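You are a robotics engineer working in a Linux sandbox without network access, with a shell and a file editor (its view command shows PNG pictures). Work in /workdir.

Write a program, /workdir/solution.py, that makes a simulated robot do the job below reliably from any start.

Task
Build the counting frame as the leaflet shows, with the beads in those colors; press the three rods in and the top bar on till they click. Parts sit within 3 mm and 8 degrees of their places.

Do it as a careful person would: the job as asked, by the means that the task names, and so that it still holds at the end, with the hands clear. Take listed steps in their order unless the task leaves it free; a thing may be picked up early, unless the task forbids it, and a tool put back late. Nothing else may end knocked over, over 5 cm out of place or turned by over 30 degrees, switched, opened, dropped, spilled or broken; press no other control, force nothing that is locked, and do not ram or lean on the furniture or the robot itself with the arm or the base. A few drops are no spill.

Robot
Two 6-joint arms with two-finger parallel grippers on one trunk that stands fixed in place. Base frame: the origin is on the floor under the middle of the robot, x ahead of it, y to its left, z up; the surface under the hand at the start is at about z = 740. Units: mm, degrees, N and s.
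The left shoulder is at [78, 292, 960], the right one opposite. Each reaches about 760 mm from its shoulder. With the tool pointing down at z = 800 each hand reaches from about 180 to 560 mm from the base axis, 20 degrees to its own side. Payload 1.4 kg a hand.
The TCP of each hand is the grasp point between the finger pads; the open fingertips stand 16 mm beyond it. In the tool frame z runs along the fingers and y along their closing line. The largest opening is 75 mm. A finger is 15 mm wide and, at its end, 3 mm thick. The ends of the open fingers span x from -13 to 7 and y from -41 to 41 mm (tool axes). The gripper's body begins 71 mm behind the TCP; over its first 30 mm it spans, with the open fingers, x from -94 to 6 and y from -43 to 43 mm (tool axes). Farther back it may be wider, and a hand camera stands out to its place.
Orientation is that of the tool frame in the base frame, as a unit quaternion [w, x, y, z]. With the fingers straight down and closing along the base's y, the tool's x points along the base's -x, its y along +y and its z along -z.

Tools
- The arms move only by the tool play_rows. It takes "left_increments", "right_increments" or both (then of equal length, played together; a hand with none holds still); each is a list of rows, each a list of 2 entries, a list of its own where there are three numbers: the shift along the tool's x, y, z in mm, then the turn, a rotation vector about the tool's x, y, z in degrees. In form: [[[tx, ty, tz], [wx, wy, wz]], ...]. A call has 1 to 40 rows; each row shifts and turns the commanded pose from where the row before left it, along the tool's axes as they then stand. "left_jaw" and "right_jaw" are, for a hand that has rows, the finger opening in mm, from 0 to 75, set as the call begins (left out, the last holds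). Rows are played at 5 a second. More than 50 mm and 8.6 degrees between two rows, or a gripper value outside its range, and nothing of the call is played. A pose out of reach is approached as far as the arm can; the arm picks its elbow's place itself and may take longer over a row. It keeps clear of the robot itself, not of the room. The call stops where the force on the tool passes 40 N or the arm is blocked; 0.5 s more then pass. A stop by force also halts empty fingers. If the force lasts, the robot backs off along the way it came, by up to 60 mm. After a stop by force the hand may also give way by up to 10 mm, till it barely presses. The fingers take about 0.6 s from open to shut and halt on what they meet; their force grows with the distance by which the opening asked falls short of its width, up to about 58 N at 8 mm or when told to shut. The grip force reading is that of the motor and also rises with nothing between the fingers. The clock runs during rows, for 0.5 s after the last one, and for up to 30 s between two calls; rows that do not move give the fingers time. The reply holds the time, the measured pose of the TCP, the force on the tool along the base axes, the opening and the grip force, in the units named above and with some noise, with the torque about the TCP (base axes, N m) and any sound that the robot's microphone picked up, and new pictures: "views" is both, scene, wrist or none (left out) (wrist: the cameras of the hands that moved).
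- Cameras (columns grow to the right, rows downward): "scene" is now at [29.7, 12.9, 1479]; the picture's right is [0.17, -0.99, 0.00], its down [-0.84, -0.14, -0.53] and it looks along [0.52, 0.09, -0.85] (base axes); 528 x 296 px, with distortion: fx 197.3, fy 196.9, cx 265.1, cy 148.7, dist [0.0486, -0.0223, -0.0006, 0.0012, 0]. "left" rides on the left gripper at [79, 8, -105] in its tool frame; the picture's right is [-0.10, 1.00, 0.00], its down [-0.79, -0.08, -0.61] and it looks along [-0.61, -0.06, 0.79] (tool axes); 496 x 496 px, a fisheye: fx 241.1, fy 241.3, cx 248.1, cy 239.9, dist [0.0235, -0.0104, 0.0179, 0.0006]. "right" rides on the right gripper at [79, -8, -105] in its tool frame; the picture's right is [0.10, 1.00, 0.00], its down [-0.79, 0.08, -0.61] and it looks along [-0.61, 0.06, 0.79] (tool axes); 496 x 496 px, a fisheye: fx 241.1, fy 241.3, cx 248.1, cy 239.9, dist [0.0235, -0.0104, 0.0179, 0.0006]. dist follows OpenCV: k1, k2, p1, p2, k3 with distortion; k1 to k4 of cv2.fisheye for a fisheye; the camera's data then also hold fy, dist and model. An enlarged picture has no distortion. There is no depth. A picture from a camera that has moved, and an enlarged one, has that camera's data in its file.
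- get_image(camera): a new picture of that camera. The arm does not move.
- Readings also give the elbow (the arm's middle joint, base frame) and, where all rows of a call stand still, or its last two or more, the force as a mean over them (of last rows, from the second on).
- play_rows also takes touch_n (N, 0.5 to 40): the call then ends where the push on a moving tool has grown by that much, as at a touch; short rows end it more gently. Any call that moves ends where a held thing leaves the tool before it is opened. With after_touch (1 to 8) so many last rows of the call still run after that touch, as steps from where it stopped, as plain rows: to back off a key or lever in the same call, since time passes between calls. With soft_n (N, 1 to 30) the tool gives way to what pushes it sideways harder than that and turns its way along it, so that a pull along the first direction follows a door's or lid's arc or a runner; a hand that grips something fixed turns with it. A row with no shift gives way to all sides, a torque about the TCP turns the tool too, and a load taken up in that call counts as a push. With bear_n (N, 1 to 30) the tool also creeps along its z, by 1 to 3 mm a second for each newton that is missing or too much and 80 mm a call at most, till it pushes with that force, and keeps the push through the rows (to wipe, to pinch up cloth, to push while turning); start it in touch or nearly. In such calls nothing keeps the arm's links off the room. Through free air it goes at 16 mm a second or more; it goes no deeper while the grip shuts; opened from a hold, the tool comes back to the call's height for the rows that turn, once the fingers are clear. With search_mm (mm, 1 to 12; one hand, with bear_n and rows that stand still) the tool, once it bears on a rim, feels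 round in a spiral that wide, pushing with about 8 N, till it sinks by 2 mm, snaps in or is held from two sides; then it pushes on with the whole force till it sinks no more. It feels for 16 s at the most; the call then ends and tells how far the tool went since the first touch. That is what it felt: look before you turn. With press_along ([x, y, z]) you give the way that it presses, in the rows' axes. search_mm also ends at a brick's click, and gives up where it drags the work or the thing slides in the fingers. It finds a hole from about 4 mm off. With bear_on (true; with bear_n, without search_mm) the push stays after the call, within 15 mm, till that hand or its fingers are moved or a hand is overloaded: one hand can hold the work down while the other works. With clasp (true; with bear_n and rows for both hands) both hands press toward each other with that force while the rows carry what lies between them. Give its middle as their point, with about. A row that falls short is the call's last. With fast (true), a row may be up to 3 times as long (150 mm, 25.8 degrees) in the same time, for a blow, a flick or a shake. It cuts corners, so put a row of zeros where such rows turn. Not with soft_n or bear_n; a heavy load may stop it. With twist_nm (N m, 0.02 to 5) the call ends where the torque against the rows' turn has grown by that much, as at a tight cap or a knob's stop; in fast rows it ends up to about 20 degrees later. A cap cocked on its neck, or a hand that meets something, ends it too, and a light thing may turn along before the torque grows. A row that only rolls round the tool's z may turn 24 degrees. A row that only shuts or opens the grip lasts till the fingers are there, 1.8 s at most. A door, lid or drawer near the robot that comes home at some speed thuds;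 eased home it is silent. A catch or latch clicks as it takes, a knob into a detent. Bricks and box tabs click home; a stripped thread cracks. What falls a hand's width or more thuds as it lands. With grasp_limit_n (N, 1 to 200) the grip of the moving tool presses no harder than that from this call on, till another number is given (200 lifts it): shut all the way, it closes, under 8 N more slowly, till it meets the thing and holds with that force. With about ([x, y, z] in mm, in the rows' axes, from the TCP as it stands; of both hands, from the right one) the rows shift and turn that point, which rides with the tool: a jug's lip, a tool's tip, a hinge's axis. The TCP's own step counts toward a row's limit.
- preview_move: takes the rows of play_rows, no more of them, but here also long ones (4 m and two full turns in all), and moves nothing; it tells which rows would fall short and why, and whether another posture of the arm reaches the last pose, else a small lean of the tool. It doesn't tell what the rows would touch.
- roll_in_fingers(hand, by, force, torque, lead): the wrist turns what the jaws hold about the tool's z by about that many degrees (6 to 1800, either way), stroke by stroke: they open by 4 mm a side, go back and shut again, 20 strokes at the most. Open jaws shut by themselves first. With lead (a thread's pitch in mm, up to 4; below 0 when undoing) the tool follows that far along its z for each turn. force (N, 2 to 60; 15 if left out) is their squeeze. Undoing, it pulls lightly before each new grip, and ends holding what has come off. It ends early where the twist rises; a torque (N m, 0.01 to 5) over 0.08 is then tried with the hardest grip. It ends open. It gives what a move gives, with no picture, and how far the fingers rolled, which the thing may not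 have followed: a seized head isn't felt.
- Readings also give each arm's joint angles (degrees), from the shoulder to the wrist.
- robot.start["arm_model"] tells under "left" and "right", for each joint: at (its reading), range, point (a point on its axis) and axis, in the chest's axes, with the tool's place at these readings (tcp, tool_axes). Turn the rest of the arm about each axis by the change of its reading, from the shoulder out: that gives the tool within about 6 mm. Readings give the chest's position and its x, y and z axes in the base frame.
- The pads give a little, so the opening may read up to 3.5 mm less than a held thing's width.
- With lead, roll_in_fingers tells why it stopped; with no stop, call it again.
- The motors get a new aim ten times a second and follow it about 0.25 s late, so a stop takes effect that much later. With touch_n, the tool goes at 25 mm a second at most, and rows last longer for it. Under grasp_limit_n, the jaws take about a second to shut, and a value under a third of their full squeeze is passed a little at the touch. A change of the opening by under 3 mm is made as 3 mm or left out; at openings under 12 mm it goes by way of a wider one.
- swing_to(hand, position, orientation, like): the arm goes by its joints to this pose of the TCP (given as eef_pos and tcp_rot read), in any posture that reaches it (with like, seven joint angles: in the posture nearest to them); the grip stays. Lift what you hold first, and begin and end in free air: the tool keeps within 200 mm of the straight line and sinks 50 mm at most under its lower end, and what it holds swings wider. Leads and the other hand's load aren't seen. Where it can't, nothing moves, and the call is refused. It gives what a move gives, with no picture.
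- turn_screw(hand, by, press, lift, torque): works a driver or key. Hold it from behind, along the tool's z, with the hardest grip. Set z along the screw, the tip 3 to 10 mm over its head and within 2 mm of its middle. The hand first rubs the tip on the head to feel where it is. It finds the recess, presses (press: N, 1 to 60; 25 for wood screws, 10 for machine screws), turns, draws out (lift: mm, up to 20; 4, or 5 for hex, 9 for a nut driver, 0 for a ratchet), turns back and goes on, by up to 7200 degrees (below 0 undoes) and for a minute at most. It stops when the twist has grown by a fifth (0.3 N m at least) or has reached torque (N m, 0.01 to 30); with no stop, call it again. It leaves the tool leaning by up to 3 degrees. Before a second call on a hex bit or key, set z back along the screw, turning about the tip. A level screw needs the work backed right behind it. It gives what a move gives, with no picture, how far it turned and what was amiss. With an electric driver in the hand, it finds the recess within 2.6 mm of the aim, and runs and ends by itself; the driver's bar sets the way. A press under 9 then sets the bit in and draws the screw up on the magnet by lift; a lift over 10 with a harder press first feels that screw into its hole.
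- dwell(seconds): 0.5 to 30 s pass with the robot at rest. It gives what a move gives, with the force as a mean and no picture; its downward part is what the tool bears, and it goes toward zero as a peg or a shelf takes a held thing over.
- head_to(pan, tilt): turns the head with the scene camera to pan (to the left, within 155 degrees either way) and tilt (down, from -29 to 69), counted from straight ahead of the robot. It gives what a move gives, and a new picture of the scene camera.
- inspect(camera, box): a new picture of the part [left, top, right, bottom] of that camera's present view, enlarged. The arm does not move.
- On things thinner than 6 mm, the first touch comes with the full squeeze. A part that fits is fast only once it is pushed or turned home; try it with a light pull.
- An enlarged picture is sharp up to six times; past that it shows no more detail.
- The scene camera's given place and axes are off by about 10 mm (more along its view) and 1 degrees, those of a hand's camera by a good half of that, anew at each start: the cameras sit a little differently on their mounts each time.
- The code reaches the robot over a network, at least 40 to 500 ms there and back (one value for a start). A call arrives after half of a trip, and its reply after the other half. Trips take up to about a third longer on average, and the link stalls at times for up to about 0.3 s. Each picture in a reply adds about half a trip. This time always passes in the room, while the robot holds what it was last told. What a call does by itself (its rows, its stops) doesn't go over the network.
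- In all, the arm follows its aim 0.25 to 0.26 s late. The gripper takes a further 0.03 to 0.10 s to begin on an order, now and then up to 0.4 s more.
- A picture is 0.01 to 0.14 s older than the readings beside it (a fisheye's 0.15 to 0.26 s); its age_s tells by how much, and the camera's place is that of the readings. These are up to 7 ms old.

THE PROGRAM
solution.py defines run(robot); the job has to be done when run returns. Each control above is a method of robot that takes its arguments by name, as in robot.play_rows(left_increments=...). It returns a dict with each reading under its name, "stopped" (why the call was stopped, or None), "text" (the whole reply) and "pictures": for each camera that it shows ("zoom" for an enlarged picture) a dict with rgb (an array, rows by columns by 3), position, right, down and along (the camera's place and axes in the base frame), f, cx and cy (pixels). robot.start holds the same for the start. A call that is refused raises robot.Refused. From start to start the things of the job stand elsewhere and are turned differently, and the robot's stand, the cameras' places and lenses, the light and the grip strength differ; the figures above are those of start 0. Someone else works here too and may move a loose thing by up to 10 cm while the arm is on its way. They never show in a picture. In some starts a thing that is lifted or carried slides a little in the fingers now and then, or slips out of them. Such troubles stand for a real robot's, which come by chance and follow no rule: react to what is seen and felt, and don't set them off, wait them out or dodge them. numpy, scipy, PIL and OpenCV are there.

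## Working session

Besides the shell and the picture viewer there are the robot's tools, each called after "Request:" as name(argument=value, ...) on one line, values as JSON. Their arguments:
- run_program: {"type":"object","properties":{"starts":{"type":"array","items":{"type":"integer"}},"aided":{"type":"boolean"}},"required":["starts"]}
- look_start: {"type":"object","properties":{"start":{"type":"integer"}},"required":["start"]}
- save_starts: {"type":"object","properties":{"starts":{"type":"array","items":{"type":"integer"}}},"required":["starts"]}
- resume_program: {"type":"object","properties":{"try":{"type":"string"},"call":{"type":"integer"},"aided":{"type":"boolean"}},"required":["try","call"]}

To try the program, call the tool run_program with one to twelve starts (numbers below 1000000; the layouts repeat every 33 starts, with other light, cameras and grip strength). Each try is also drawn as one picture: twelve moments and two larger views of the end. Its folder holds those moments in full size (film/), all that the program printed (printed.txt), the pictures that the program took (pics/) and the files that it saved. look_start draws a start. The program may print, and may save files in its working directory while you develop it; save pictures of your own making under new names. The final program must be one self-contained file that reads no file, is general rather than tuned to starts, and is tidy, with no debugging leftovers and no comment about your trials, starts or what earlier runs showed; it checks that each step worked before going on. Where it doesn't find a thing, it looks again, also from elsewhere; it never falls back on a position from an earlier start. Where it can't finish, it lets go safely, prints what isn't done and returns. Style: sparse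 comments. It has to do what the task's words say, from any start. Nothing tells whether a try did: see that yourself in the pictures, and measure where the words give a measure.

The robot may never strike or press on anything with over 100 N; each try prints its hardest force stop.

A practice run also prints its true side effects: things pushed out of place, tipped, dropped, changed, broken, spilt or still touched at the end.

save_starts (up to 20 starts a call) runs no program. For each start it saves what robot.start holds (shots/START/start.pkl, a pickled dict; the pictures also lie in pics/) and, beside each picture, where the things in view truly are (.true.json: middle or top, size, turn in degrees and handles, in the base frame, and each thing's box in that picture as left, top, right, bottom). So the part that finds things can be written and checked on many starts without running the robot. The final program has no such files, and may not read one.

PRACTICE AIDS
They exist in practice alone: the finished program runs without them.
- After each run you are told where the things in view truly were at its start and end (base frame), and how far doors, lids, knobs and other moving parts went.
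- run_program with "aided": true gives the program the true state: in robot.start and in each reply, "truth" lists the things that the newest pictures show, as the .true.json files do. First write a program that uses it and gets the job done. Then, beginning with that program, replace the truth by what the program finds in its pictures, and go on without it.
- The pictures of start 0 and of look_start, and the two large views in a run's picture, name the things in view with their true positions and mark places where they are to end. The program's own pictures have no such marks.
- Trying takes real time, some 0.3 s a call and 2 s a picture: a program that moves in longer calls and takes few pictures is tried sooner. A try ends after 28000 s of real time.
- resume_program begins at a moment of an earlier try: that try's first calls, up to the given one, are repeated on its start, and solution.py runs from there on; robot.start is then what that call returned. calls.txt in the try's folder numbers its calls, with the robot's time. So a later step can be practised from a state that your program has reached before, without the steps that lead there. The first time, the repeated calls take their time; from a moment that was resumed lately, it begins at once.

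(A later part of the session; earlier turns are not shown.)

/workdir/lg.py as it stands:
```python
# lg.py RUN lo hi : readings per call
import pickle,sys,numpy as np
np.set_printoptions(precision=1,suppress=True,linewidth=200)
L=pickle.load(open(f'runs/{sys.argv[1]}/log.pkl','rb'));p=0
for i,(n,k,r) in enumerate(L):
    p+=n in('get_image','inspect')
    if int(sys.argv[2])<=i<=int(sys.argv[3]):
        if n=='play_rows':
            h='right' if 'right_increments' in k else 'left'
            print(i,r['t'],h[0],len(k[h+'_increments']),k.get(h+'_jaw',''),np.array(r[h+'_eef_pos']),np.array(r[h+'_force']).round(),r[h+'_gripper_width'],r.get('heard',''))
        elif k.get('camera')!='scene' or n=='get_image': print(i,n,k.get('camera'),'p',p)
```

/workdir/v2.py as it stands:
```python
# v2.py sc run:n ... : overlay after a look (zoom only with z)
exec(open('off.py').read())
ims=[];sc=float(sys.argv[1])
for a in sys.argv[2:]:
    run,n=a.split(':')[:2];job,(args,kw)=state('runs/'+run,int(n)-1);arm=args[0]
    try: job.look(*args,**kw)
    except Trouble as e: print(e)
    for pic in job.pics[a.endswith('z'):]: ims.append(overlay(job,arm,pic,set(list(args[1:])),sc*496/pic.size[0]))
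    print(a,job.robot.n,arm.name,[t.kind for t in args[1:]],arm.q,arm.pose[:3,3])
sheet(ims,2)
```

Request:
run_program(starts=[33,34,35,37,38,41,44,45,47,50,51,52])

```text
start 33: the program ran to its end; ended at 220 s after 127 calls; force stops 0; side effects: none; picture: runs/025_start33/film.png
truly, at the start (base frame, mm): counting frame foot middle [554.0, -1.0, 816.0], turned -83.0 degrees; red bead middle [458.0, 247.0, 748.0], turned 142.0 degrees; red bead middle [476.0, 163.0, 748.0], turned 104.0 degrees; red bead middle [467.0, -234.0, 748.0], turned -144.0 degrees; red bead middle [539.0, 263.0, 748.0], turned -167.0 degrees; blue bead middle [348.0, 266.0, 748.0], turned 99.0 degrees; blue bead middle [368.0, -242.0, 748.0], turned 130.0 degrees; blue bead middle [395.0, 330.0, 748.0], turned 119.0 degrees; blue bead middle [355.0, 166.0, 748.0], turned 140.0 degrees; green bead middle [324.0, 17.0, 748.0], turned 152.0 degrees; green bead middle [415.0, -164.0, 748.0], turned 47.0 degrees; green bead middle [525.0, -238.0, 748.0], turned -179.0 degrees; green bead middle [340.0, -177.0, 748.0], turned 151.0 degrees; yellow bead middle [675.0, -56.0, 748.0], turned -36.0 degrees; yellow bead middle [338.0, 88.0, 748.0], turned -169.0 degrees; yellow bead middle [671.0, 173.0, 748.0], turned 24.0 degrees
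truly, at the end (base frame, mm): counting frame foot middle [554.0, -1.0, 816.0], turned -83.0 degrees; red bead middle [458.0, 247.0, 748.0], turned 142.0 degrees; red bead middle [476.0, 163.0, 748.0], turned 104.0 degrees; red bead middle [467.0, -234.0, 748.0], turned -144.0 degrees; red bead middle [539.0, 263.0, 748.0], turned -167.0 degrees; blue bead middle [348.0, 266.0, 748.0], turned 99.0 degrees; blue bead middle [368.0, -242.0, 748.0], turned 130.0 degrees; blue bead middle [395.0, 330.0, 748.0], turned 119.0 degrees; blue bead middle [355.0, 166.0, 748.0], turned 140.0 degrees; green bead middle [324.0, 17.0, 748.0], turned 152.0 degrees; green bead middle [415.0, -164.0, 748.0], turned 47.0 degrees; green bead middle [525.0, -238.0, 748.0], turned -179.0 degrees; green bead middle [340.0, -177.0, 748.0], turned 151.0 degrees; yellow bead middle [675.0, -56.0, 748.0], turned -36.0 degrees; yellow bead middle [338.0, 88.0, 748.0], turned -169.0 degrees; yellow bead middle [671.0, 173.0, 748.0], turned 24.0 degrees
|0 m [-4. -2. -4.] s1.8:1:1 F18 b-0.2,0.9,-0.0 |1 s1.8:1:2 F14 b1.5,2.0,-0.1 |2 s1.8:-0:-2 F10 b0.3,0.6,-0.3 The counting frame is built.

start 34: the program ran to its end; ended at 246 s after 148 calls; force stops 0; side effects: none; picture: runs/025_start34/film.png
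truly, at the start (base frame, mm): counting frame foot middle [549.0, -64.0, 816.0], turned -91.0 degrees; red bead middle [313.0, 295.0, 748.0], turned -95.0 degrees; red bead middle [272.0, 139.0, 748.0], turned -107.0 degrees; red bead middle [642.0, -130.0, 748.0], turned 20.0 degrees; red bead middle [616.0, 120.0, 748.0], turned 151.0 degrees; blue bead middle [322.0, 201.0, 748.0], turned -139.0 degrees; blue bead middle [534.0, -345.0, 748.0], turned 87.0 degrees; blue bead middle [474.0, 87.0, 748.0], turned -59.0 degrees; blue bead middle [288.0, 37.0, 748.0], turned 82.0 degrees; green bead middle [454.0, -245.0, 748.0], turned -11.0 degrees; green bead middle [287.0, -279.0, 748.0], turned 75.0 degrees; green bead middle [692.0, -344.0, 748.0], turned 81.0 degrees; green bead middle [282.0, -47.0, 748.0], turned -147.0 degrees; yellow bead middle [636.0, -10.0, 748.0], turned 38.0 degrees; yellow bead middle [546.0, 129.0, 748.0], turned -54.0 degrees; yellow bead middle [391.0, 101.0, 748.0], turned 129.0 degrees
truly, at the end (base frame, mm): counting frame foot middle [549.0, -64.0, 816.0], turned -91.0 degrees; red bead middle [313.0, 295.0, 748.0], turned -95.0 degrees; red bead middle [272.0, 139.0, 748.0], turned -107.0 degrees; red bead middle [642.0, -130.0, 748.0], turned 20.0 degrees; red bead middle [616.0, 120.0, 748.0], turned 151.0 degrees; blue bead middle [322.0, 201.0, 748.0], turned -139.0 degrees; blue bead middle [534.0, -345.0, 748.0], turned 87.0 degrees; blue bead middle [474.0, 87.0, 748.0], turned -59.0 degrees; blue bead middle [288.0, 37.0, 748.0], turned 82.0 degrees; green bead middle [454.0, -245.0, 748.0], turned -11.0 degrees; green bead middle [287.0, -279.0, 748.0], turned 75.0 degrees; green bead middle [692.0, -344.0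, 748.0], turned 81.0 degrees; green bead middle [282.0, -47.0, 748.0], turned -147.0 degrees; yellow bead middle [636.0, -10.0, 748.0], turned 38.0 degrees; yellow bead middle [546.0, 129.0, 748.0], turned -54.0 degrees; yellow bead middle [391.0, 101.0, 748.0], turned 129.0 degrees
|0 s1.8:1:2 F18 b-0.9,1.9,-0.6 |1 s3.5:4:3 miss15 over-0.1 b11.3,1.4,15.1 s1.8:-3:3 F18 b1.1,2.0,-0.7 seat 0.93/64 [-2. -0.] |2 s1.8:-1:0 F14 b-0.1,0.6,-0.0 The counting frame is built.

start 35: the program ran to its end; ended at 987 s after 555 calls; force stops 0; side effects: none; picture: runs/025_start35/film.png
truly, at the start (base frame, mm): counting frame foot middle [468.0, -60.0, 816.0], turned -87.0 degrees; red bead middle [436.0, 86.0, 748.0], turned 173.0 degrees; red bead middle [560.0, -2.0, 748.0], turned 86.0 degrees; red bead middle [277.0, -305.0, 748.0], turned 111.0 degrees; red bead middle [286.0, 121.0, 748.0], turned 89.0 degrees; blue bead middle [505.0, 141.0, 748.0], turned -24.0 degrees; blue bead middle [369.0, -212.0, 748.0], turned -29.0 degrees; blue bead middle [254.0, 206.0, 748.0], turned -27.0 degrees; blue bead middle [636.0, 282.0, 748.0], turned 57.0 degrees; green bead middle [241.0, -37.0, 748.0], turned -3.0 degrees; green bead middle [442.0, -221.0, 748.0], turned -75.0 degrees; green bead middle [457.0, -345.0, 748.0], turned 49.0 degrees; green bead middle [286.0, 298.0, 748.0], turned -124.0 degrees; yellow bead middle [461.0, -281.0, 748.0], turned 125.0 degrees; yellow bead middle [244.0, 47.0, 748.0], turned 112.0 degrees; yellow bead middle [479.0, 230.0, 748.0], turned -65.0 degrees
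truly, at the end (base frame, mm): counting frame foot middle [468.0, -60.0, 816.0], turned -87.0 degrees; red bead middle [436.0, 86.0, 748.0], turned 173.0 degrees; red bead middle [560.0, -2.0, 748.0], turned 86.0 degrees; red bead middle [277.0, -305.0, 748.0], turned 111.0 degrees; red bead middle [286.0, 121.0, 748.0], turned 89.0 degrees; blue bead middle [505.0, 141.0, 748.0], turned -24.0 degrees; blue bead middle [369.0, -212.0, 748.0], turned -29.0 degrees; blue bead middle [254.0, 206.0, 748.0], turned -27.0 degrees; blue bead middle [636.0, 282.0, 748.0], turned 57.0 degrees; green bead middle [241.0, -37.0, 748.0], turned -3.0 degrees; green bead middle [442.0, -221.0, 748.0], turned -75.0 degrees; green bead middle [457.0, -345.0, 748.0], turned 49.0 degrees; green bead middle [286.0, 298.0, 748.0], turned -124.0 degrees; yellow bead middle [461.0, -281.0, 748.0], turned 125.0 degrees; yellow bead middle [244.0, 47.0, 748.0], turned 112.0 degrees; yellow bead middle [479.0, 230.0, 748.0], turned -65.0 degrees
|0 s1.8:1:1 F10 b0.0,-0.6,0.3 |1 s3.1:4:3 miss15 over0.1 b10.6,3.6,15.3 s2.3:4:3 miss15 over-0.3 b10.5,4.3,14.9 s3.5:3:2 miss7 over-7.7 b2.2,4.2,7.4 s2.7:3:3 miss7 over-7.3 b2.3,3.9,7.8 s2.3:1:3 miss8 over-6.6 b3.2,5.5,8.6 s2.7:5:3 miss15 over-0.5 b11.8,3.9,14.7 
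  !! #201 p48 a rod doesn't go into its hole !! s3.5:17:3 miss15 over-2.1 b16.3,-0.9,14.1 s3.5:3:4 miss8 over-6.0 b3.6,6.6,9.2 s1.8:3:2 miss9 over-5.5 b3.2,5.3,9.7 s1.8:2:-1 miss9 over-6.0 b1.7,3.9,9.1 s1.8:-0:2 miss10 over-5.4 b3.8,6.5,9.8 s1.8:3:3 miss15 over-0.3 b9.4,0.5,14.8 
  !! #332 p81 a rod doesn't go into its hole !! lay [342.  28.] s2.3:1:3 F10 b1.0,1.2,0.0 |2 d6 s3.1:1:2 
  !! #423 p101 the left arm stopped: stopped in row 4 (left hand): the held thing left the tool; the commanded pose is now the measured one !! DROPPED missing ['rod'] search 662 -144 found rod [ 694. -115.  746.] 90 
  !! #440 p110 no rod part is within reach !! missing ['rod'] search 663 -134 search 694 -115 search 640 -80 search 640 100 search 640 -260 search 640 280 search 480 -80 search 480 100 search 480 -260 search 480 280 search 320 -80 search 320 100 search 320 -260 search 320 280 
  !! #484 p131 a rod part can't be found !! missing ['rod'] search 663 -134 search 694 -115 search 640 -80 search 640 100 search 640 -260 found rod [ 668. -100.  752.] 85 
  !! #508 p144 no rod part is within reach !! missing ['rod'] search 662 -144 search 668 -100 search 640 -80 search 640 100 search 640 -260 search 640 280 search 480 -80 search 480 100 search 480 -260 search 480 280 search 320 -80 search 320 100 search 320 -260 search 320 280 
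  !! #555 p165 a rod part can't be found !! Not finished, as a rod part can't be found. Still to be fitted: rod

start 37: the program ran to its end; ended at 223 s after 140 calls; force stops 0; side effects: none; picture: runs/025_start37/film.png
truly, at the start (base frame, mm): counting frame foot middle [550.0, -205.0, 816.0], turned -94.0 degrees; red bead middle [631.0, 33.0, 748.0], turned 135.0 degrees; red bead middle [330.0, -69.0, 748.0], turned 103.0 degrees; red bead middle [361.0, -417.0, 748.0], turned 10.0 degrees; red bead middle [686.0, -250.0, 748.0], turned 94.0 degrees; blue bead middle [631.0, -57.0, 748.0], turned 163.0 degrees; blue bead middle [429.0, -387.0, 748.0], turned 143.0 degrees; blue bead middle [690.0, -140.0, 748.0], turned 129.0 degrees; blue bead middle [436.0, -8.0, 748.0], turned 177.0 degrees; green bead middle [342.0, -241.0, 748.0], turned -145.0 degrees; green bead middle [492.0, -390.0, 748.0], turned -67.0 degrees; green bead middle [487.0, -483.0, 748.0], turned -40.0 degrees; green bead middle [342.0, -311.0, 748.0], turned 92.0 degrees; yellow bead middle [693.0, -317.0, 748.0], turned 153.0 degrees; yellow bead middle [461.0, 65.0, 748.0], turned 1.0 degrees; yellow bead middle [334.0, -132.0, 748.0], turned -77.0 degrees
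truly, at the end (base frame, mm): counting frame foot middle [550.0, -205.0, 816.0], turned -94.0 degrees; red bead middle [631.0, 33.0, 748.0], turned 135.0 degrees; red bead middle [330.0, -69.0, 748.0], turned 103.0 degrees; red bead middle [361.0, -417.0, 748.0], turned 10.0 degrees; red bead middle [686.0, -250.0, 748.0], turned 94.0 degrees; blue bead middle [631.0, -57.0, 748.0], turned 163.0 degrees; blue bead middle [429.0, -387.0, 748.0], turned 143.0 degrees; blue bead middle [690.0, -140.0, 748.0], turned 129.0 degrees; blue bead middle [436.0, -8.0, 748.0], turned 177.0 degrees; green bead middle [342.0, -241.0, 748.0], turned -145.0 degrees; green bead middle [492.0, -390.0, 748.0], turned -67.0 degrees; green bead middle [487.0, -483.0, 748.0], turned -40.0 degrees; green bead middle [342.0, -311.0, 748.0], turned 92.0 degrees; yellow bead middle [693.0, -317.0, 748.0], turned 153.0 degrees; yellow bead middle [461.0, 65.0, 748.0], turned 1.0 degrees; yellow bead middle [334.0, -132.0, 748.0], turned -77.0 degrees
|0 s1.8:-1:3 miss15 over-1.2 b17.4,0.6,14.1 s1.8:1:1 F14 b0.3,0.3,-0.4 seat 0.99/69 [-2. -0.] |1 s1.8:2:3 F18 b1.5,2.9,-1.0 |2 s1.8:1:-0 F18 b0.9,-0.3,-0.1 seat 0.94/66 [-2. -0.] The counting frame is built.

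start 38: the program ran to its end; ended at 205 s after 124 calls; force stops 0; side effects: none; picture: runs/025_start38/film.png
truly, at the start (base frame, mm): counting frame foot middle [545.0, -24.0, 816.0], turned -84.0 degrees; red bead middle [537.0, 150.0, 748.0], turned 151.0 degrees; red bead middle [548.0, -181.0, 748.0], turned 65.0 degrees; red bead middle [347.0, -95.0, 748.0], turned 97.0 degrees; red bead middle [344.0, 7.0, 748.0], turned 91.0 degrees; blue bead middle [506.0, 217.0, 748.0], turned -81.0 degrees; blue bead middle [450.0, -15.0, 748.0], turned 153.0 degrees; blue bead middle [424.0, 217.0, 748.0], turned -170.0 degrees; blue bead middle [624.0, 245.0, 748.0], turned 89.0 degrees; green bead middle [359.0, -230.0, 748.0], turned -111.0 degrees; green bead middle [468.0, -184.0, 748.0], turned -106.0 degrees; green bead middle [455.0, -115.0, 748.0], turned -8.0 degrees; green bead middle [406.0, 278.0, 748.0], turned -22.0 degrees; yellow bead middle [352.0, -147.0, 748.0], turned 95.0 degrees; yellow bead middle [335.0, 104.0, 748.0], turned 5.0 degrees; yellow bead middle [453.0, 132.0, 748.0], turned 147.0 degrees
truly, at the end (base frame, mm): counting frame foot middle [544.0, -24.0, 816.0], turned -85.0 degrees; red bead middle [537.0, 150.0, 748.0], turned 151.0 degrees; red bead middle [548.0, -181.0, 748.0], turned 65.0 degrees; red bead middle [347.0, -95.0, 748.0], turned 97.0 degrees; red bead middle [344.0, 7.0, 748.0], turned 91.0 degrees; blue bead middle [506.0, 217.0, 748.0], turned -81.0 degrees; blue bead middle [450.0, -15.0, 748.0], turned 153.0 degrees; blue bead middle [424.0, 217.0, 748.0], turned -170.0 degrees; blue bead middle [624.0, 245.0, 748.0], turned 89.0 degrees; green bead middle [359.0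, -230.0, 748.0], turned -111.0 degrees; green bead middle [468.0, -184.0, 748.0], turned -106.0 degrees; green bead middle [455.0, -115.0, 748.0], turned -8.0 degrees; green bead middle [406.0, 278.0, 748.0], turned -22.0 degrees; yellow bead middle [352.0, -147.0, 748.0], turned 95.0 degrees; yellow bead middle [335.0, 104.0, 748.0], turned 5.0 degrees; yellow bead middle [453.0, 132.0, 748.0], turned 147.0 degrees
|0 d3 s1.8:1:2 F14 b0.7,1.5,-0.1 |1 s1.8:2:3 F10 b1.4,2.0,-0.1 |2 s1.8:0:2 F10 b0.5,-0.1,0.0 The counting frame is built.

start 41: the program ran to its end; ended at 290 s after 182 calls; force stops 0; side effects: none; picture: runs/025_start41/film.png
truly, at the start (base frame, mm): counting frame foot middle [570.0, -100.0, 816.0], turned -90.0 degrees; red bead middle [650.0, 147.0, 748.0], turned 50.0 degrees; red bead middle [429.0, 99.0, 748.0], turned 101.0 degrees; red bead middle [534.0, -320.0, 748.0], turned -49.0 degrees; red bead middle [492.0, 176.0, 748.0], turned -67.0 degrees; blue bead middle [554.0, 142.0, 748.0], turned -139.0 degrees; blue bead middle [341.0, -164.0, 748.0], turned -80.0 degrees; blue bead middle [350.0, 141.0, 748.0], turned 67.0 degrees; blue bead middle [540.0, 38.0, 748.0], turned 179.0 degrees; green bead middle [552.0, -383.0, 748.0], turned -91.0 degrees; green bead middle [745.0, -302.0, 748.0], turned -19.0 degrees; green bead middle [470.0, -310.0, 748.0], turned -56.0 degrees; green bead middle [555.0, -245.0, 748.0], turned 110.0 degrees; yellow bead middle [339.0, -35.0, 748.0], turned -61.0 degrees; yellow bead middle [656.0, -44.0, 748.0], turned -41.0 degrees; yellow bead middle [609.0, 79.0, 748.0], turned 110.0 degrees
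truly, at the end (base frame, mm): counting frame foot middle [557.0, -105.0, 816.0], turned -95.0 degrees; red bead middle [650.0, 147.0, 748.0], turned 50.0 degrees; red bead middle [429.0, 99.0, 748.0], turned 101.0 degrees; red bead middle [521.0, -356.0, 748.0], turned -49.0 degrees; red bead middle [492.0, 176.0, 748.0], turned -67.0 degrees; blue bead middle [554.0, 142.0, 748.0], turned -139.0 degrees; blue bead middle [341.0, -164.0, 748.0], turned -80.0 degrees; blue bead middle [350.0, 141.0, 748.0], turned 67.0 degrees; blue bead middle [540.0, 38.0, 748.0], turned 179.0 degrees; green bead middle [552.0, -383.0, 748.0], turned -91.0 degrees; green bead middle [745.0, -302.0, 748.0], turned -19.0 degrees; green bead middle [470.0, -310.0, 748.0], turned -56.0 degrees; green bead middle [555.0, -245.0, 748.0], turned 110.0 degrees; yellow bead middle [339.0, -35.0, 748.0], turned -61.0 degrees; yellow bead middle [656.0, -44.0, 748.0], turned -41.0 degrees; yellow bead middle [609.0, 79.0, 748.0], turned 110.0 degrees
|0 haul -24 [-20.   0.] [ 558. -101.] -97 [-1.  4.  1.] lost red [ 532. -321.] found red [ 519. -357.  748.] 0 [ 557. -105.] -94 s3.5:5:4 miss15 over-0.6 b15.3,3.0,14.6 s1.8:2:2 F14 b0.8,2.6,-0.4 seat 0.99/70 [-2. -0.] |1 s1.8:1:3 F14 b1.9,2.0,-0.9 |2 s1.8:-1:1 miss14 over-0.8 b0.3,1.6,14.2 s1.8:-1:-0 F18 b-0.9,0.7,-0.5 The counting frame is built.

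start 44: the program ran to its end; ended at 267 s after 154 calls; force stops 0; side effects: none; picture: runs/025_start44/film.png
truly, at the start (base frame, mm): counting frame foot middle [512.0, -64.0, 816.0], turned -92.0 degrees; red bead middle [504.0, 101.0, 748.0], turned 172.0 degrees; red bead middle [613.0, 195.0, 748.0], turned -69.0 degrees; red bead middle [343.0, -362.0, 748.0], turned 78.0 degrees; red bead middle [363.0, 5.0, 748.0], turned 19.0 degrees; blue bead middle [375.0, 189.0, 748.0], turned 59.0 degrees; blue bead middle [405.0, -371.0, 748.0], turned 38.0 degrees; blue bead middle [312.0, 152.0, 748.0], turned 141.0 degrees; blue bead middle [360.0, -147.0, 748.0], turned -119.0 degrees; green bead middle [492.0, -308.0, 748.0], turned -177.0 degrees; green bead middle [304.0, -276.0, 748.0], turned -16.0 degrees; green bead middle [632.0, -232.0, 748.0], turned 104.0 degrees; green bead middle [610.0, 32.0, 748.0], turned -103.0 degrees; yellow bead middle [599.0, -99.0, 748.0], turned -72.0 degrees; yellow bead middle [294.0, 221.0, 748.0], turned 166.0 degrees; yellow bead middle [381.0, 70.0, 748.0], turned -64.0 degrees
truly, at the end (base frame, mm): counting frame foot middle [512.0, -64.0, 816.0], turned -92.0 degrees; red bead middle [504.0, 101.0, 748.0], turned 172.0 degrees; red bead middle [613.0, 195.0, 748.0], turned -69.0 degrees; red bead middle [343.0, -362.0, 748.0], turned 78.0 degrees; red bead middle [363.0, 5.0, 748.0], turned 19.0 degrees; blue bead middle [375.0, 189.0, 748.0], turned 59.0 degrees; blue bead middle [405.0, -371.0, 748.0], turned 38.0 degrees; blue bead middle [312.0, 152.0, 748.0], turned 141.0 degrees; blue bead middle [360.0, -147.0, 748.0], turned -119.0 degrees; green bead middle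 [492.0, -308.0, 748.0], turned -177.0 degrees; green bead middle [304.0, -276.0, 748.0], turned -16.0 degrees; green bead middle [632.0, -232.0, 748.0], turned 104.0 degrees; green bead middle [610.0, 32.0, 748.0], turned -103.0 degrees; yellow bead middle [599.0, -99.0, 748.0], turned -72.0 degrees; yellow bead middle [294.0, 221.0, 748.0], turned 166.0 degrees; yellow bead middle [381.0, 70.0, 748.0], turned -64.0 degrees
|0 s1.8:0:2 miss14 over-0.1 b2.1,2.0,14.9 s1.8:1:2 F14 b-0.4,1.6,0.3 seat 1.00/67 [-2. -0.] |1 s1.8:1:3 F18 b1.4,2.4,-0.1 |2 s1.8:1:3 miss14 over-0.4 b1.6,2.3,14.6 s1.8:-0:-1 F14 b-0.2,0.7,0.1 seat 0.94/61 [-2. -0.] The counting frame is built.

start 45: the program ran to its end; ended at 216 s after 124 calls; force stops 0; side effects: none; picture: runs/025_start45/film.png
truly, at the start (base frame, mm): counting frame foot middle [472.0, -77.0, 816.0], turned -92.0 degrees; red bead middle [415.0, 189.0, 748.0], turned 97.0 degrees; red bead middle [303.0, 144.0, 748.0], turned 179.0 degrees; red bead middle [383.0, -225.0, 748.0], turned -4.0 degrees; red bead middle [258.0, 76.0, 748.0], turned 108.0 degrees; blue bead middle [408.0, 110.0, 748.0], turned -2.0 degrees; blue bead middle [251.0, -347.0, 748.0], turned -48.0 degrees; blue bead middle [248.0, 246.0, 748.0], turned 121.0 degrees; blue bead middle [440.0, 58.0, 748.0], turned 0.0 degrees; green bead middle [244.0, 11.0, 748.0], turned 88.0 degrees; green bead middle [649.0, -305.0, 748.0], turned 114.0 degrees; green bead middle [409.0, -363.0, 748.0], turned -116.0 degrees; green bead middle [318.0, 31.0, 748.0], turned 97.0 degrees; yellow bead middle [344.0, -340.0, 748.0], turned -99.0 degrees; yellow bead middle [302.0, -121.0, 748.0], turned -180.0 degrees; yellow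 bead middle [541.0, 65.0, 748.0], turned -161.0 degrees
truly, at the end (base frame, mm): counting frame foot middle [472.0, -77.0, 816.0], turned -92.0 degrees; red bead middle [415.0, 189.0, 748.0], turned 97.0 degrees; red bead middle [303.0, 144.0, 748.0], turned 179.0 degrees; red bead middle [383.0, -225.0, 748.0], turned -4.0 degrees; red bead middle [258.0, 76.0, 748.0], turned 108.0 degrees; blue bead middle [408.0, 110.0, 748.0], turned -2.0 degrees; blue bead middle [251.0, -347.0, 748.0], turned -48.0 degrees; blue bead middle [248.0, 246.0, 748.0], turned 121.0 degrees; blue bead middle [440.0, 58.0, 748.0], turned 0.0 degrees; green bead middle [244.0, 11.0, 748.0], turned 88.0 degrees; green bead middle [649.0, -305.0, 748.0], turned 114.0 degrees; green bead middle [409.0, -363.0, 748.0], turned -116.0 degrees; green bead middle [318.0, 31.0, 748.0], turned 97.0 degrees; yellow bead middle [344.0, -340.0, 748.0], turned -99.0 degrees; yellow bead middle [302.0, -121.0, 748.0], turned -180.0 degrees; yellow bead middle [541.0, 65.0, 748.0], turned -161.0 degrees
|0 s1.8:1:1 F18 b-0.2,-0.3,-0.2 |1 s1.8:1:1 F14 b1.1,1.1,-0.1 |2 s1.8:-0:2 F22 b1.2,0.4,-0.3 The counting frame is built.

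start 47: the program ran to its end; ended at 202 s after 121 calls; force stops 0; side effects: none; picture: runs/025_start47/film.png
truly, at the start (base frame, mm): counting frame foot middle [516.0, -68.0, 816.0], turned -89.0 degrees; red bead middle [484.0, 99.0, 748.0], turned 2.0 degrees; red bead middle [550.0, 130.0, 748.0], turned 65.0 degrees; red bead middle [473.0, -344.0, 748.0], turned 98.0 degrees; red bead middle [298.0, 52.0, 748.0], turned -47.0 degrees; blue bead middle [481.0, 193.0, 748.0], turned 50.0 degrees; blue bead middle [379.0, -340.0, 748.0], turned 146.0 degrees; blue bead middle [278.0, -37.0, 748.0], turned 15.0 degrees; blue bead middle [340.0, -233.0, 748.0], turned -142.0 degrees; green bead middle [305.0, -319.0, 748.0], turned 125.0 degrees; green bead middle [707.0, -328.0, 748.0], turned -10.0 degrees; green bead middle [259.0, -241.0, 748.0], turned 147.0 degrees; green bead middle [296.0, 141.0, 748.0], turned 96.0 degrees; yellow bead middle [621.0, -113.0, 748.0], turned -11.0 degrees; yellow bead middle [617.0, -42.0, 748.0], turned 13.0 degrees; yellow bead middle [598.0, 27.0, 748.0], turned -171.0 degrees
truly, at the end (base frame, mm): counting frame foot middle [516.0, -69.0, 816.0], turned -89.0 degrees; red bead middle [484.0, 99.0, 748.0], turned 2.0 degrees; red bead middle [550.0, 130.0, 748.0], turned 65.0 degrees; red bead middle [473.0, -344.0, 748.0], turned 98.0 degrees; red bead middle [298.0, 52.0, 748.0], turned -47.0 degrees; blue bead middle [481.0, 193.0, 748.0], turned 50.0 degrees; blue bead middle [379.0, -340.0, 748.0], turned 146.0 degrees; blue bead middle [278.0, -37.0, 748.0], turned 15.0 degrees; blue bead middle [340.0, -233.0, 748.0], turned -142.0 degrees; green bead middle [305.0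, -319.0, 748.0], turned 125.0 degrees; green bead middle [707.0, -328.0, 748.0], turned -10.0 degrees; green bead middle [259.0, -241.0, 748.0], turned 147.0 degrees; green bead middle [296.0, 141.0, 748.0], turned 96.0 degrees; yellow bead middle [621.0, -113.0, 748.0], turned -11.0 degrees; yellow bead middle [617.0, -42.0, 748.0], turned 13.0 degrees; yellow bead middle [598.0, 27.0, 748.0], turned -171.0 degrees
|0 s1.8:0:2 F14 b-0.4,1.1,0.4 |1 s1.8:1:3 F10 b1.7,1.6,-0.5 |2 s1.8:-0:-1 F10 b-0.6,1.2,-0.4 The counting frame is built.

start 50: the program ran to its end; ended at 213 s after 122 calls; force stops 0; side effects: none; picture: runs/025_start50/film.png
truly, at the start (base frame, mm): counting frame foot middle [550.0, -50.0, 816.0], turned 91.0 degrees; red bead middle [407.0, 150.0, 748.0], turned -138.0 degrees; red bead middle [636.0, 223.0, 748.0], turned 174.0 degrees; red bead middle [468.0, -291.0, 748.0], turned -97.0 degrees; red bead middle [376.0, -227.0, 748.0], turned -154.0 degrees; blue bead middle [540.0, 144.0, 748.0], turned -171.0 degrees; blue bead middle [448.0, -220.0, 748.0], turned -19.0 degrees; blue bead middle [474.0, 117.0, 748.0], turned 136.0 degrees; blue bead middle [411.0, 78.0, 748.0], turned -108.0 degrees; green bead middle [551.0, -272.0, 748.0], turned -46.0 degrees; green bead middle [693.0, -278.0, 748.0], turned -54.0 degrees; green bead middle [680.0, -173.0, 748.0], turned 131.0 degrees; green bead middle [555.0, 234.0, 748.0], turned -118.0 degrees; yellow bead middle [658.0, -22.0, 748.0], turned -48.0 degrees; yellow bead middle [343.0, 142.0, 748.0], turned -43.0 degrees; yellow bead middle [665.0, 121.0, 748.0], turned 58.0 degrees
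truly, at the end (base frame, mm): counting frame foot middle [550.0, -50.0, 816.0], turned 91.0 degrees; red bead middle [407.0, 150.0, 748.0], turned -138.0 degrees; red bead middle [636.0, 223.0, 748.0], turned 174.0 degrees; red bead middle [468.0, -291.0, 748.0], turned -97.0 degrees; red bead middle [376.0, -227.0, 748.0], turned -154.0 degrees; blue bead middle [540.0, 144.0, 748.0], turned -171.0 degrees; blue bead middle [448.0, -220.0, 748.0], turned -19.0 degrees; blue bead middle [474.0, 117.0, 748.0], turned 136.0 degrees; blue bead middle [411.0, 78.0, 748.0], turned -108.0 degrees; green bead middle [551.0, -272.0, 748.0], turned -46.0 degrees; green bead middle [693.0, -278.0, 748.0], turned -54.0 degrees; green bead middle [680.0, -173.0, 748.0], turned 131.0 degrees; green bead middle [555.0, 234.0, 748.0], turned -118.0 degrees; yellow bead middle [658.0, -22.0, 748.0], turned -48.0 degrees; yellow bead middle [343.0, 142.0, 748.0], turned -43.0 degrees; yellow bead middle [665.0, 121.0, 748.0], turned 58.0 degrees
|0 s1.8:0:2 F14 b-1.0,1.6,-0.8 seat 0.99/70 [-2.  0.] |1 s1.8:-0:2 F14 b-0.7,2.5,-0.9 seat 0.96/69 [-2.  0.] |2 s1.8:-2:2 F10 b-2.1,0.8,-1.2 seat 0.98/71 [-2.  0.] The counting frame is built.

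start 51: the program ran to its end; ended at 207 s after 124 calls; force stops 0; side effects: none; picture: runs/025_start51/film.png
truly, at the start (base frame, mm): counting frame foot middle [459.0, 15.0, 816.0], turned -93.0 degrees; red bead middle [384.0, 178.0, 748.0], turned 93.0 degrees; red bead middle [454.0, 201.0, 748.0], turned 173.0 degrees; red bead middle [431.0, -160.0, 748.0], turned 18.0 degrees; red bead middle [277.0, 283.0, 748.0], turned 118.0 degrees; blue bead middle [534.0, 179.0, 748.0], turned 109.0 degrees; blue bead middle [344.0, -238.0, 748.0], turned 172.0 degrees; blue bead middle [252.0, -25.0, 748.0], turned 94.0 degrees; blue bead middle [252.0, 380.0, 748.0], turned 3.0 degrees; green bead middle [550.0, -95.0, 748.0], turned 17.0 degrees; green bead middle [555.0, -21.0, 748.0], turned -92.0 degrees; green bead middle [586.0, -213.0, 748.0], turned 157.0 degrees; green bead middle [280.0, 129.0, 748.0], turned -75.0 degrees; yellow bead middle [314.0, -165.0, 748.0], turned 3.0 degrees; yellow bead middle [351.0, 247.0, 748.0], turned -128.0 degrees; yellow bead middle [502.0, 265.0, 748.0], turned -2.0 degrees
truly, at the end (base frame, mm): counting frame foot middle [458.0, 15.0, 816.0], turned -93.0 degrees; red bead middle [384.0, 178.0, 748.0], turned 93.0 degrees; red bead middle [454.0, 201.0, 748.0], turned 173.0 degrees; red bead middle [431.0, -160.0, 748.0], turned 18.0 degrees; red bead middle [277.0, 283.0, 748.0], turned 118.0 degrees; blue bead middle [534.0, 179.0, 748.0], turned 109.0 degrees; blue bead middle [344.0, -238.0, 748.0], turned 172.0 degrees; blue bead middle [252.0, -25.0, 748.0], turned 94.0 degrees; blue bead middle [252.0, 380.0, 748.0], turned 3.0 degrees; green bead middle [550.0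, -95.0, 748.0], turned 17.0 degrees; green bead middle [555.0, -21.0, 748.0], turned -92.0 degrees; green bead middle [586.0, -213.0, 748.0], turned 157.0 degrees; green bead middle [280.0, 129.0, 748.0], turned -75.0 degrees; yellow bead middle [314.0, -165.0, 748.0], turned 3.0 degrees; yellow bead middle [351.0, 247.0, 748.0], turned -128.0 degrees; yellow bead middle [502.0, 265.0, 748.0], turned -2.0 degrees
missing ['green'] search 589 -204 |0 s1.8:1:3 F10 b0.3,1.3,0.0 |1 s1.8:-0:-0 F10 b-0.2,1.4,-0.4 |2 s1.8:-0:1 F14 b0.1,0.6,0.2 The counting frame is built.

start 52: the program ran to its end; ended at 862 s after 497 calls; force stops 0; side effects: none; picture: runs/025_start52/film.png
truly, at the start (base frame, mm): counting frame foot middle [456.0, -145.0, 816.0], turned -94.0 degrees; red bead middle [549.0, -227.0, 748.0], turned 16.0 degrees; red bead middle [250.0, 181.0, 748.0], turned -45.0 degrees; red bead middle [600.0, -383.0, 748.0], turned -166.0 degrees; red bead middle [398.0, -2.0, 748.0], turned -128.0 degrees; blue bead middle [314.0, 56.0, 748.0], turned 31.0 degrees; blue bead middle [248.0, -294.0, 748.0], turned 163.0 degrees; blue bead middle [398.0, 127.0, 748.0], turned -75.0 degrees; blue bead middle [509.0, 75.0, 748.0], turned -22.0 degrees; green bead middle [323.0, -309.0, 748.0], turned -10.0 degrees; green bead middle [253.0, -370.0, 748.0], turned -79.0 degrees; green bead middle [238.0, -204.0, 748.0], turned -100.0 degrees; green bead middle [249.0, -76.0, 748.0], turned -163.0 degrees; yellow bead middle [411.0, -357.0, 748.0], turned -7.0 degrees; yellow bead middle [619.0, 111.0, 748.0], turned 6.0 degrees; yellow bead middle [573.0, -118.0, 748.0], turned -41.0 degrees
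truly, at the end (base frame, mm): counting frame foot middle [456.0, -145.0, 816.0], turned -94.0 degrees; red bead middle [549.0, -227.0, 748.0], turned 16.0 degrees; red bead middle [250.0, 181.0, 748.0], turned -45.0 degrees; red bead middle [600.0, -383.0, 748.0], turned -166.0 degrees; red bead middle [398.0, -2.0, 748.0], turned -128.0 degrees; blue bead middle [314.0, 56.0, 748.0], turned 31.0 degrees; blue bead middle [248.0, -294.0, 748.0], turned 163.0 degrees; blue bead middle [398.0, 127.0, 748.0], turned -75.0 degrees; blue bead middle [509.0, 75.0, 748.0], turned -22.0 degrees; green bead middle [323.0, -309.0, 748.0], turned -10.0 degrees; green bead middle [253.0, -370.0, 748.0], turned -79.0 degrees; green bead middle [238.0, -204.0, 748.0], turned -100.0 degrees; green bead middle [249.0, -76.0, 748.0], turned -163.0 degrees; yellow bead middle [411.0, -357.0, 748.0], turned -7.0 degrees; yellow bead middle [619.0, 111.0, 748.0], turned 6.0 degrees; yellow bead middle [573.0, -118.0, 748.0], turned -41.0 degrees
|0 s1.8:1:1 miss13 over-0.7 b4.6,0.3,14.4 s1.8:1:2 F14 b0.2,1.6,-0.2 seat 0.97/65 [-2. -0.] |1 s3.1:5:2 miss15 over-0.1 b10.7,2.0,15.1 s3.1:4:3 miss15 over-0.7 b11.2,0.8,14.5 s1.8:2:-0 F30 miss6 over-10.2 b2.9,3.6,4.9 s1.8:2:3 F30 miss4 over-11.3 b2.6,2.8,3.8 s3.1:0:2 F30 miss6 over-9.9 b2.3,3.4,5.3 s3.5:9:5 miss15 over-3.0 b8.1,1.9,13.4 
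  !! #232 p50 a rod doesn't go into its hole !! s1.8:-3:3 miss15 over-1.7 b12.2,0.8,13.6 s3.1:5:2 miss15 over-1.2 b11.0,0.6,14.0 s1.8:3:3 F30 miss7 over-8.6 b2.5,3.7,6.5 s2.3:4:3 miss15 over-1.1 b12.1,0.8,14.2 s1.8:2:1 F30 miss7 over-8.2 b3.2,4.2,6.9 s3.5:20:3 miss15 over-2.6 b19.4,-1.3,13.6 
  !! #373 p81 a rod doesn't go into its hole !! lay [438.  36.] s3.5:5:4 miss15 over-0.6 b10.7,0.3,14.6 s1.8:-2:2 miss15 over-1.0 b9.5,0.8,14.2 s1.8:1:1 F30 b-1.0,-1.7,-5.5 seat 0.60/62 [1. 0.] |2 s1.8:-1:2 F14 b-0.4,1.4,-0.1 The counting frame is built.
```

```bash
cd /workdir && (timeout 200 python rep.py runs/025_start35 > tmp/rep2.txt 2>&1 &) ; timeout 200 python rep.py runs/025_start52 > tmp/rep3.txt 2>&1;  ls runs/025_start35/st | tr '\n' ' '; python lg.py 025_start35 56 150 | cut -c1-100
```

```text
p000_survey.pkl p007_calibrate.pkl p011_calibrate.pkl p015_fetch.pkl p015_look.pkl p016_look.pkl p018_look.pkl p020_look.pkl p022_look.pkl p023_fetch.pkl p023_look.pkl p024_look.pkl p026_look.pkl p028_look.pkl p030_look.pkl p032_look.pkl p034_look.pkl p036_look.pkl p038_look.pkl p040_look.pkl p042_look.pkl p044_look.pkl p046_look.pkl p048_survey.pkl p055_fetch.pkl p055_look.pkl p057_look.pkl p059_look.pkl p061_look.pkl p063_look.pkl p065_look.pkl p067_look.pkl p069_look.pkl p071_look.pkl p073_look.pkl p075_look.pkl p077_look.pkl p079_look.pkl p081_survey.pkl p088_fetch.pkl p089_look.pkl p090_look.pkl p092_look.pkl p094_look.pkl p095_fetch.pkl p095_look.pkl p096_look.pkl p097_look.pkl p099_look.pkl p101_survey.pkl 56 get_image right p 21
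57 inspect right p 22
58 87.1 r 3 28.0 [464.  -24.4 813.9] [-3. -1.  2.] 27.7 
59 88.9 r 6  [426.4 -48.9 816. ] [ 3.  0. -1.] 27.7 
60 90.7 r 6 30.0 [409.3 -28.  915.8] [-1. -2. -2.] 30.8 
61 get_image right p 23
62 97.4 r 15 30.0 [ 462.3 -256.9  832.1] [-4. -1.  2.] 30.8 
63 get_image right p 24
64 99.0 r 4  [ 481.8 -252.2  824.6] [-2. -1.  0.] 30.8 
65 100.9 r 7  [ 520.3 -245.1  805.9] [-3. -1.  1.] 30.8 
66 101.9 r 2  [ 524.3 -246.4  808.9] [-2.  1.  1.] 30.8 
67 102.9 r 2  [ 524.2 -248.1  808.3] [2. 0. 0.] 30.8 
68 104.5 r 4 0.0 [ 523.2 -248.9  807.4] [ 2.  1. -0.] 10.8 
69 106.2 r 6  [ 523.3 -249.   850.3] [-0.  1. -2.] 10.8 
70 111.5 r 20  [466.6 -67.4 844.1] [-3. -2.  1.] 10.8 
71 113.0 r 5  [471.7 -79.4 838.4] [ 2.  2. -0.] 10.8 
72 get_image right p 25
73 inspect right p 26
74 114.8 r 4  [471.2 -78.1 830.6] [-3. -1. -0.] 10.8 
75 115.8 r 2  [472.7 -78.8 830.6] [-3. -2. -0.] 10.8 
76 116.8 r 2  [471.7 -77.1 830.4] [ 1.  0. -1.] 10.8 
77 118.1 r 4  [471.7 -77.1 830.4] [0. 0. 0.] 10.8 
78 119.7 r 5  [470.5 -76.7 828.3] [-1. -0.  4.] 10.8 
79 120.9 r 3  [472.4 -79.5 828. ] [-0.  1.  4.] 10.8 
80 122.0 r 3  [473.1 -80.2 827.6] [-2.  1.  6.] 10.8 
81 123.2 r 3  [473.6 -80.6 827.4] [-0.  1.  6.] 10.8 
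82 124.4 r 3  [475.5 -84.  827.2] [-2.  2.  2.] 10.8 
83 125.7 r 4  [476.7 -84.7 827.4] [-2.  1.  6.] 10.8 
84 126.9 r 3  [477.  -85.  827.5] [-1.  2.  5.] 10.8 
85 128.3 r 4  [477.  -85.  827.5] [-1.  1.  4.] 10.8 
86 129.5 r 3  [477.2 -85.2 827.7] [-4.  0.  4.] 10.8 
87 130.8 r 4  [477.2 -85.2 827.7] [-3.  1.  4.] 10.8 
88 132.0 r 3  [477.4 -85.3 827.8] [-2.  1.  3.] 10.8 
89 133.4 r 4  [477.4 -85.3 827.8] [-3.  1.  3.] 10.8 
90 138.7 r 24  [472.4 -69.6 829.3] [-1. -3.  7.] 10.8 
91 get_image right p 27
92 inspect right p 28
93 140.7 r 5  [475.7 -72.6 846. ] [-1.  1. -3.] 10.8 
94 142.4 r 6  [471.9 -77.7 838.2] [ 2.  2. -1.] 10.8 
95 get_image right p 29
96 inspect right p 30
97 144.3 r 4  [471.5 -78.4 829.5] [-0. -1.  2.] 10.8 
98 145.3 r 2  [472.2 -76.2 830.2] [ 0. -0.  1.] 10.8 
99 146.6 r 4  [472.2 -76.3 830.1] [ 0. -1.  0.] 10.8 
100 148.2 r 5  [472.2 -75.7 827.5] [ 0. -1.  6.] 10.8 
101 149.4 r 3  [474.8 -79.1 826.7] [-1.  1.  3.] 10.8 
102 150.6 r 3  [475.1 -79.6 826.6] [-3.  0.  4.] 10.8 
103 151.7 r 3  [475.5 -79.9 826.6] [-1.  2.  4.] 10.8 
104 152.9 r 3  [477.1 -83.8 826.4] [0. 1. 6.] 10.8 
105 154.3 r 4  [478.2 -84.6 826.6] [-0.  1.  5.] 10.8 
106 155.5 r 3  [478.7 -85.1 826.7] [-3.  2.  4.] 10.8 
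107 156.8 r 4  [478.7 -85.1 826.7] [-1.  1.  3.] 10.8 
108 162.2 r 24  [473.9 -69.3 828.9] [-2. -2.  5.] 10.8 
109 get_image right p 31
110 inspect right p 32
111 164.5 r 6  [478.7 -74.1 845.1] [ 1.  1. -2.] 10.8 
112 166.2 r 6  [473.3 -77.4 836.5] [3. 2. 0.] 10.8 
113 get_image right p 33
114 inspect right p 34
115 168.0 r 4  [475.4 -75.8 828.6] [-0.  0.  2.] 10.8 
116 169.0 r 2  [474.1 -74.8 827.6] [-2. -0.  1.] 10.8 
117 170.0 r 2  [476.2 -74.6 831.6] [-0. -0. -2.] 10.8 
118 171.3 r 4  [477.2 -73.6 832.5] [-0. -1. -2.] 10.8 
119 172.9 r 5  [476.7 -76.3 826.4] [-1.  0.  6.] 10.8 
120 174.1 r 3  [477.6 -78.  826. ] [2. 2. 5.] 10.8 
121 175.3 r 3  [478.3 -79.  825.7] [-0.  1.  6.] 10.8 
122 176.4 r 3  [479.2 -83.  825. ] [-0.  0.  2.] 10.8 
123 177.6 r 3  [479.8 -83.  824. ] [-2.  1.  2.] 10.8 
124 179.0 r 4  [479.8 -83.  823.9] [-2.  2.  2.] 10.8 
125 180.1 r 3  [480.1 -83.2 823.9] [-2.  3.  2.] 10.8 
126 181.5 r 4  [480.  -83.2 823.8] [-2.  2.  2.] 10.8 
127 182.7 r 3  [480.1 -83.2 823.9] [-0.  2.  2.] 10.8 
128 184.0 r 4  [480.1 -83.2 823.9] [-1.  2.  2.] 10.8 
129 185.2 r 3  [480.3 -83.3 823.9] [-4.  2.  1.] 10.8 
130 186.6 r 4  [480.3 -83.3 823.9] [-4.  2.  2.] 10.8 
131 187.8 r 3  [480.5 -83.5 824.1] [-0.  4.  1.] 10.8 
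132 189.1 r 4  [480.5 -83.4 824.1] [-1.  4.  0.] 10.8 
133 194.5 r 24  [471.5 -64.4 822.3] [ 2. -1.  2.] 10.8 
134 195.9 r 4  [471.2 -64.  821.5] [ 0. -0.  7.] 10.8 
135 197.3 r 4  [471.2 -64.  821.5] [ 0. -0.  6.] 10.8 
136 get_image right p 35
137 inspect right p 36
138 199.6 r 7  [473.1 -64.  843.1] [-1. -2. -2.] 10.8 
139 201.2 r 5  [474.1 -79.9 833.4] [2. 3. 0.] 10.8 
140 get_image right p 37
141 inspect right p 38
142 202.7 r 3  [477.2 -77.7 827.3] [-1.  0.  2.] 10.8 
143 203.7 r 2  [475.5 -77.1 826.8] [ 1. -0. -0.] 10.8 
144 204.7 r 2  [475.3 -75.9 829.6] [ 3.  1. -1.] 10.8 
145 206.0 r 4  [475.3 -75.9 829.6] [ 2.  0. -1.] 10.8 
146 207.6 r 5  [475.8 -76.7 825.6] [-2. -0.  5.] 10.8 
147 208.8 r 3  [477.5 -79.8 825.4] [-1.  0.  4.] 10.8 
148 210.0 r 3  [477.9 -80.4 825.2] [-3.  1.  5.] 10.8 
149 211.1 r 3  [480.  -83.3 824. ] [-1.  1.  3.] 10.8 
150 212.3 r 3  [480.3 -83.3 823.4] [-1.  2.  3.] 10.8 
```

```bash
cd /workdir && OLD=025_start35 python v2.py 1.2 025_start35:25:z 025_start35:27:z 025_start35:35:z 025_start35:43:z
```

```text
025_start35:25:z 26 right ['rod', 'foot'] [ 29.7  29.3 105.4  12.4 102.7  35.9] [466.5 -74.2 848.3]
025_start35:27:z 28 right ['rod', 'foot'] [ 36.6  33.5 102.7  12.  119.9  33.1] [468.  -65.8 839.6]
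025_start35:35:z 36 right ['rod', 'foot'] [ 37.6  33.7 106.    5.7 121.   32.7] [466.  -59.9 832.1]
025_start35:43:z 44 right ['rod', 'foot'] [ 37.9  33.4 108.    1.9 122.4  32.1] [467.8 -60.6 832.9]
```

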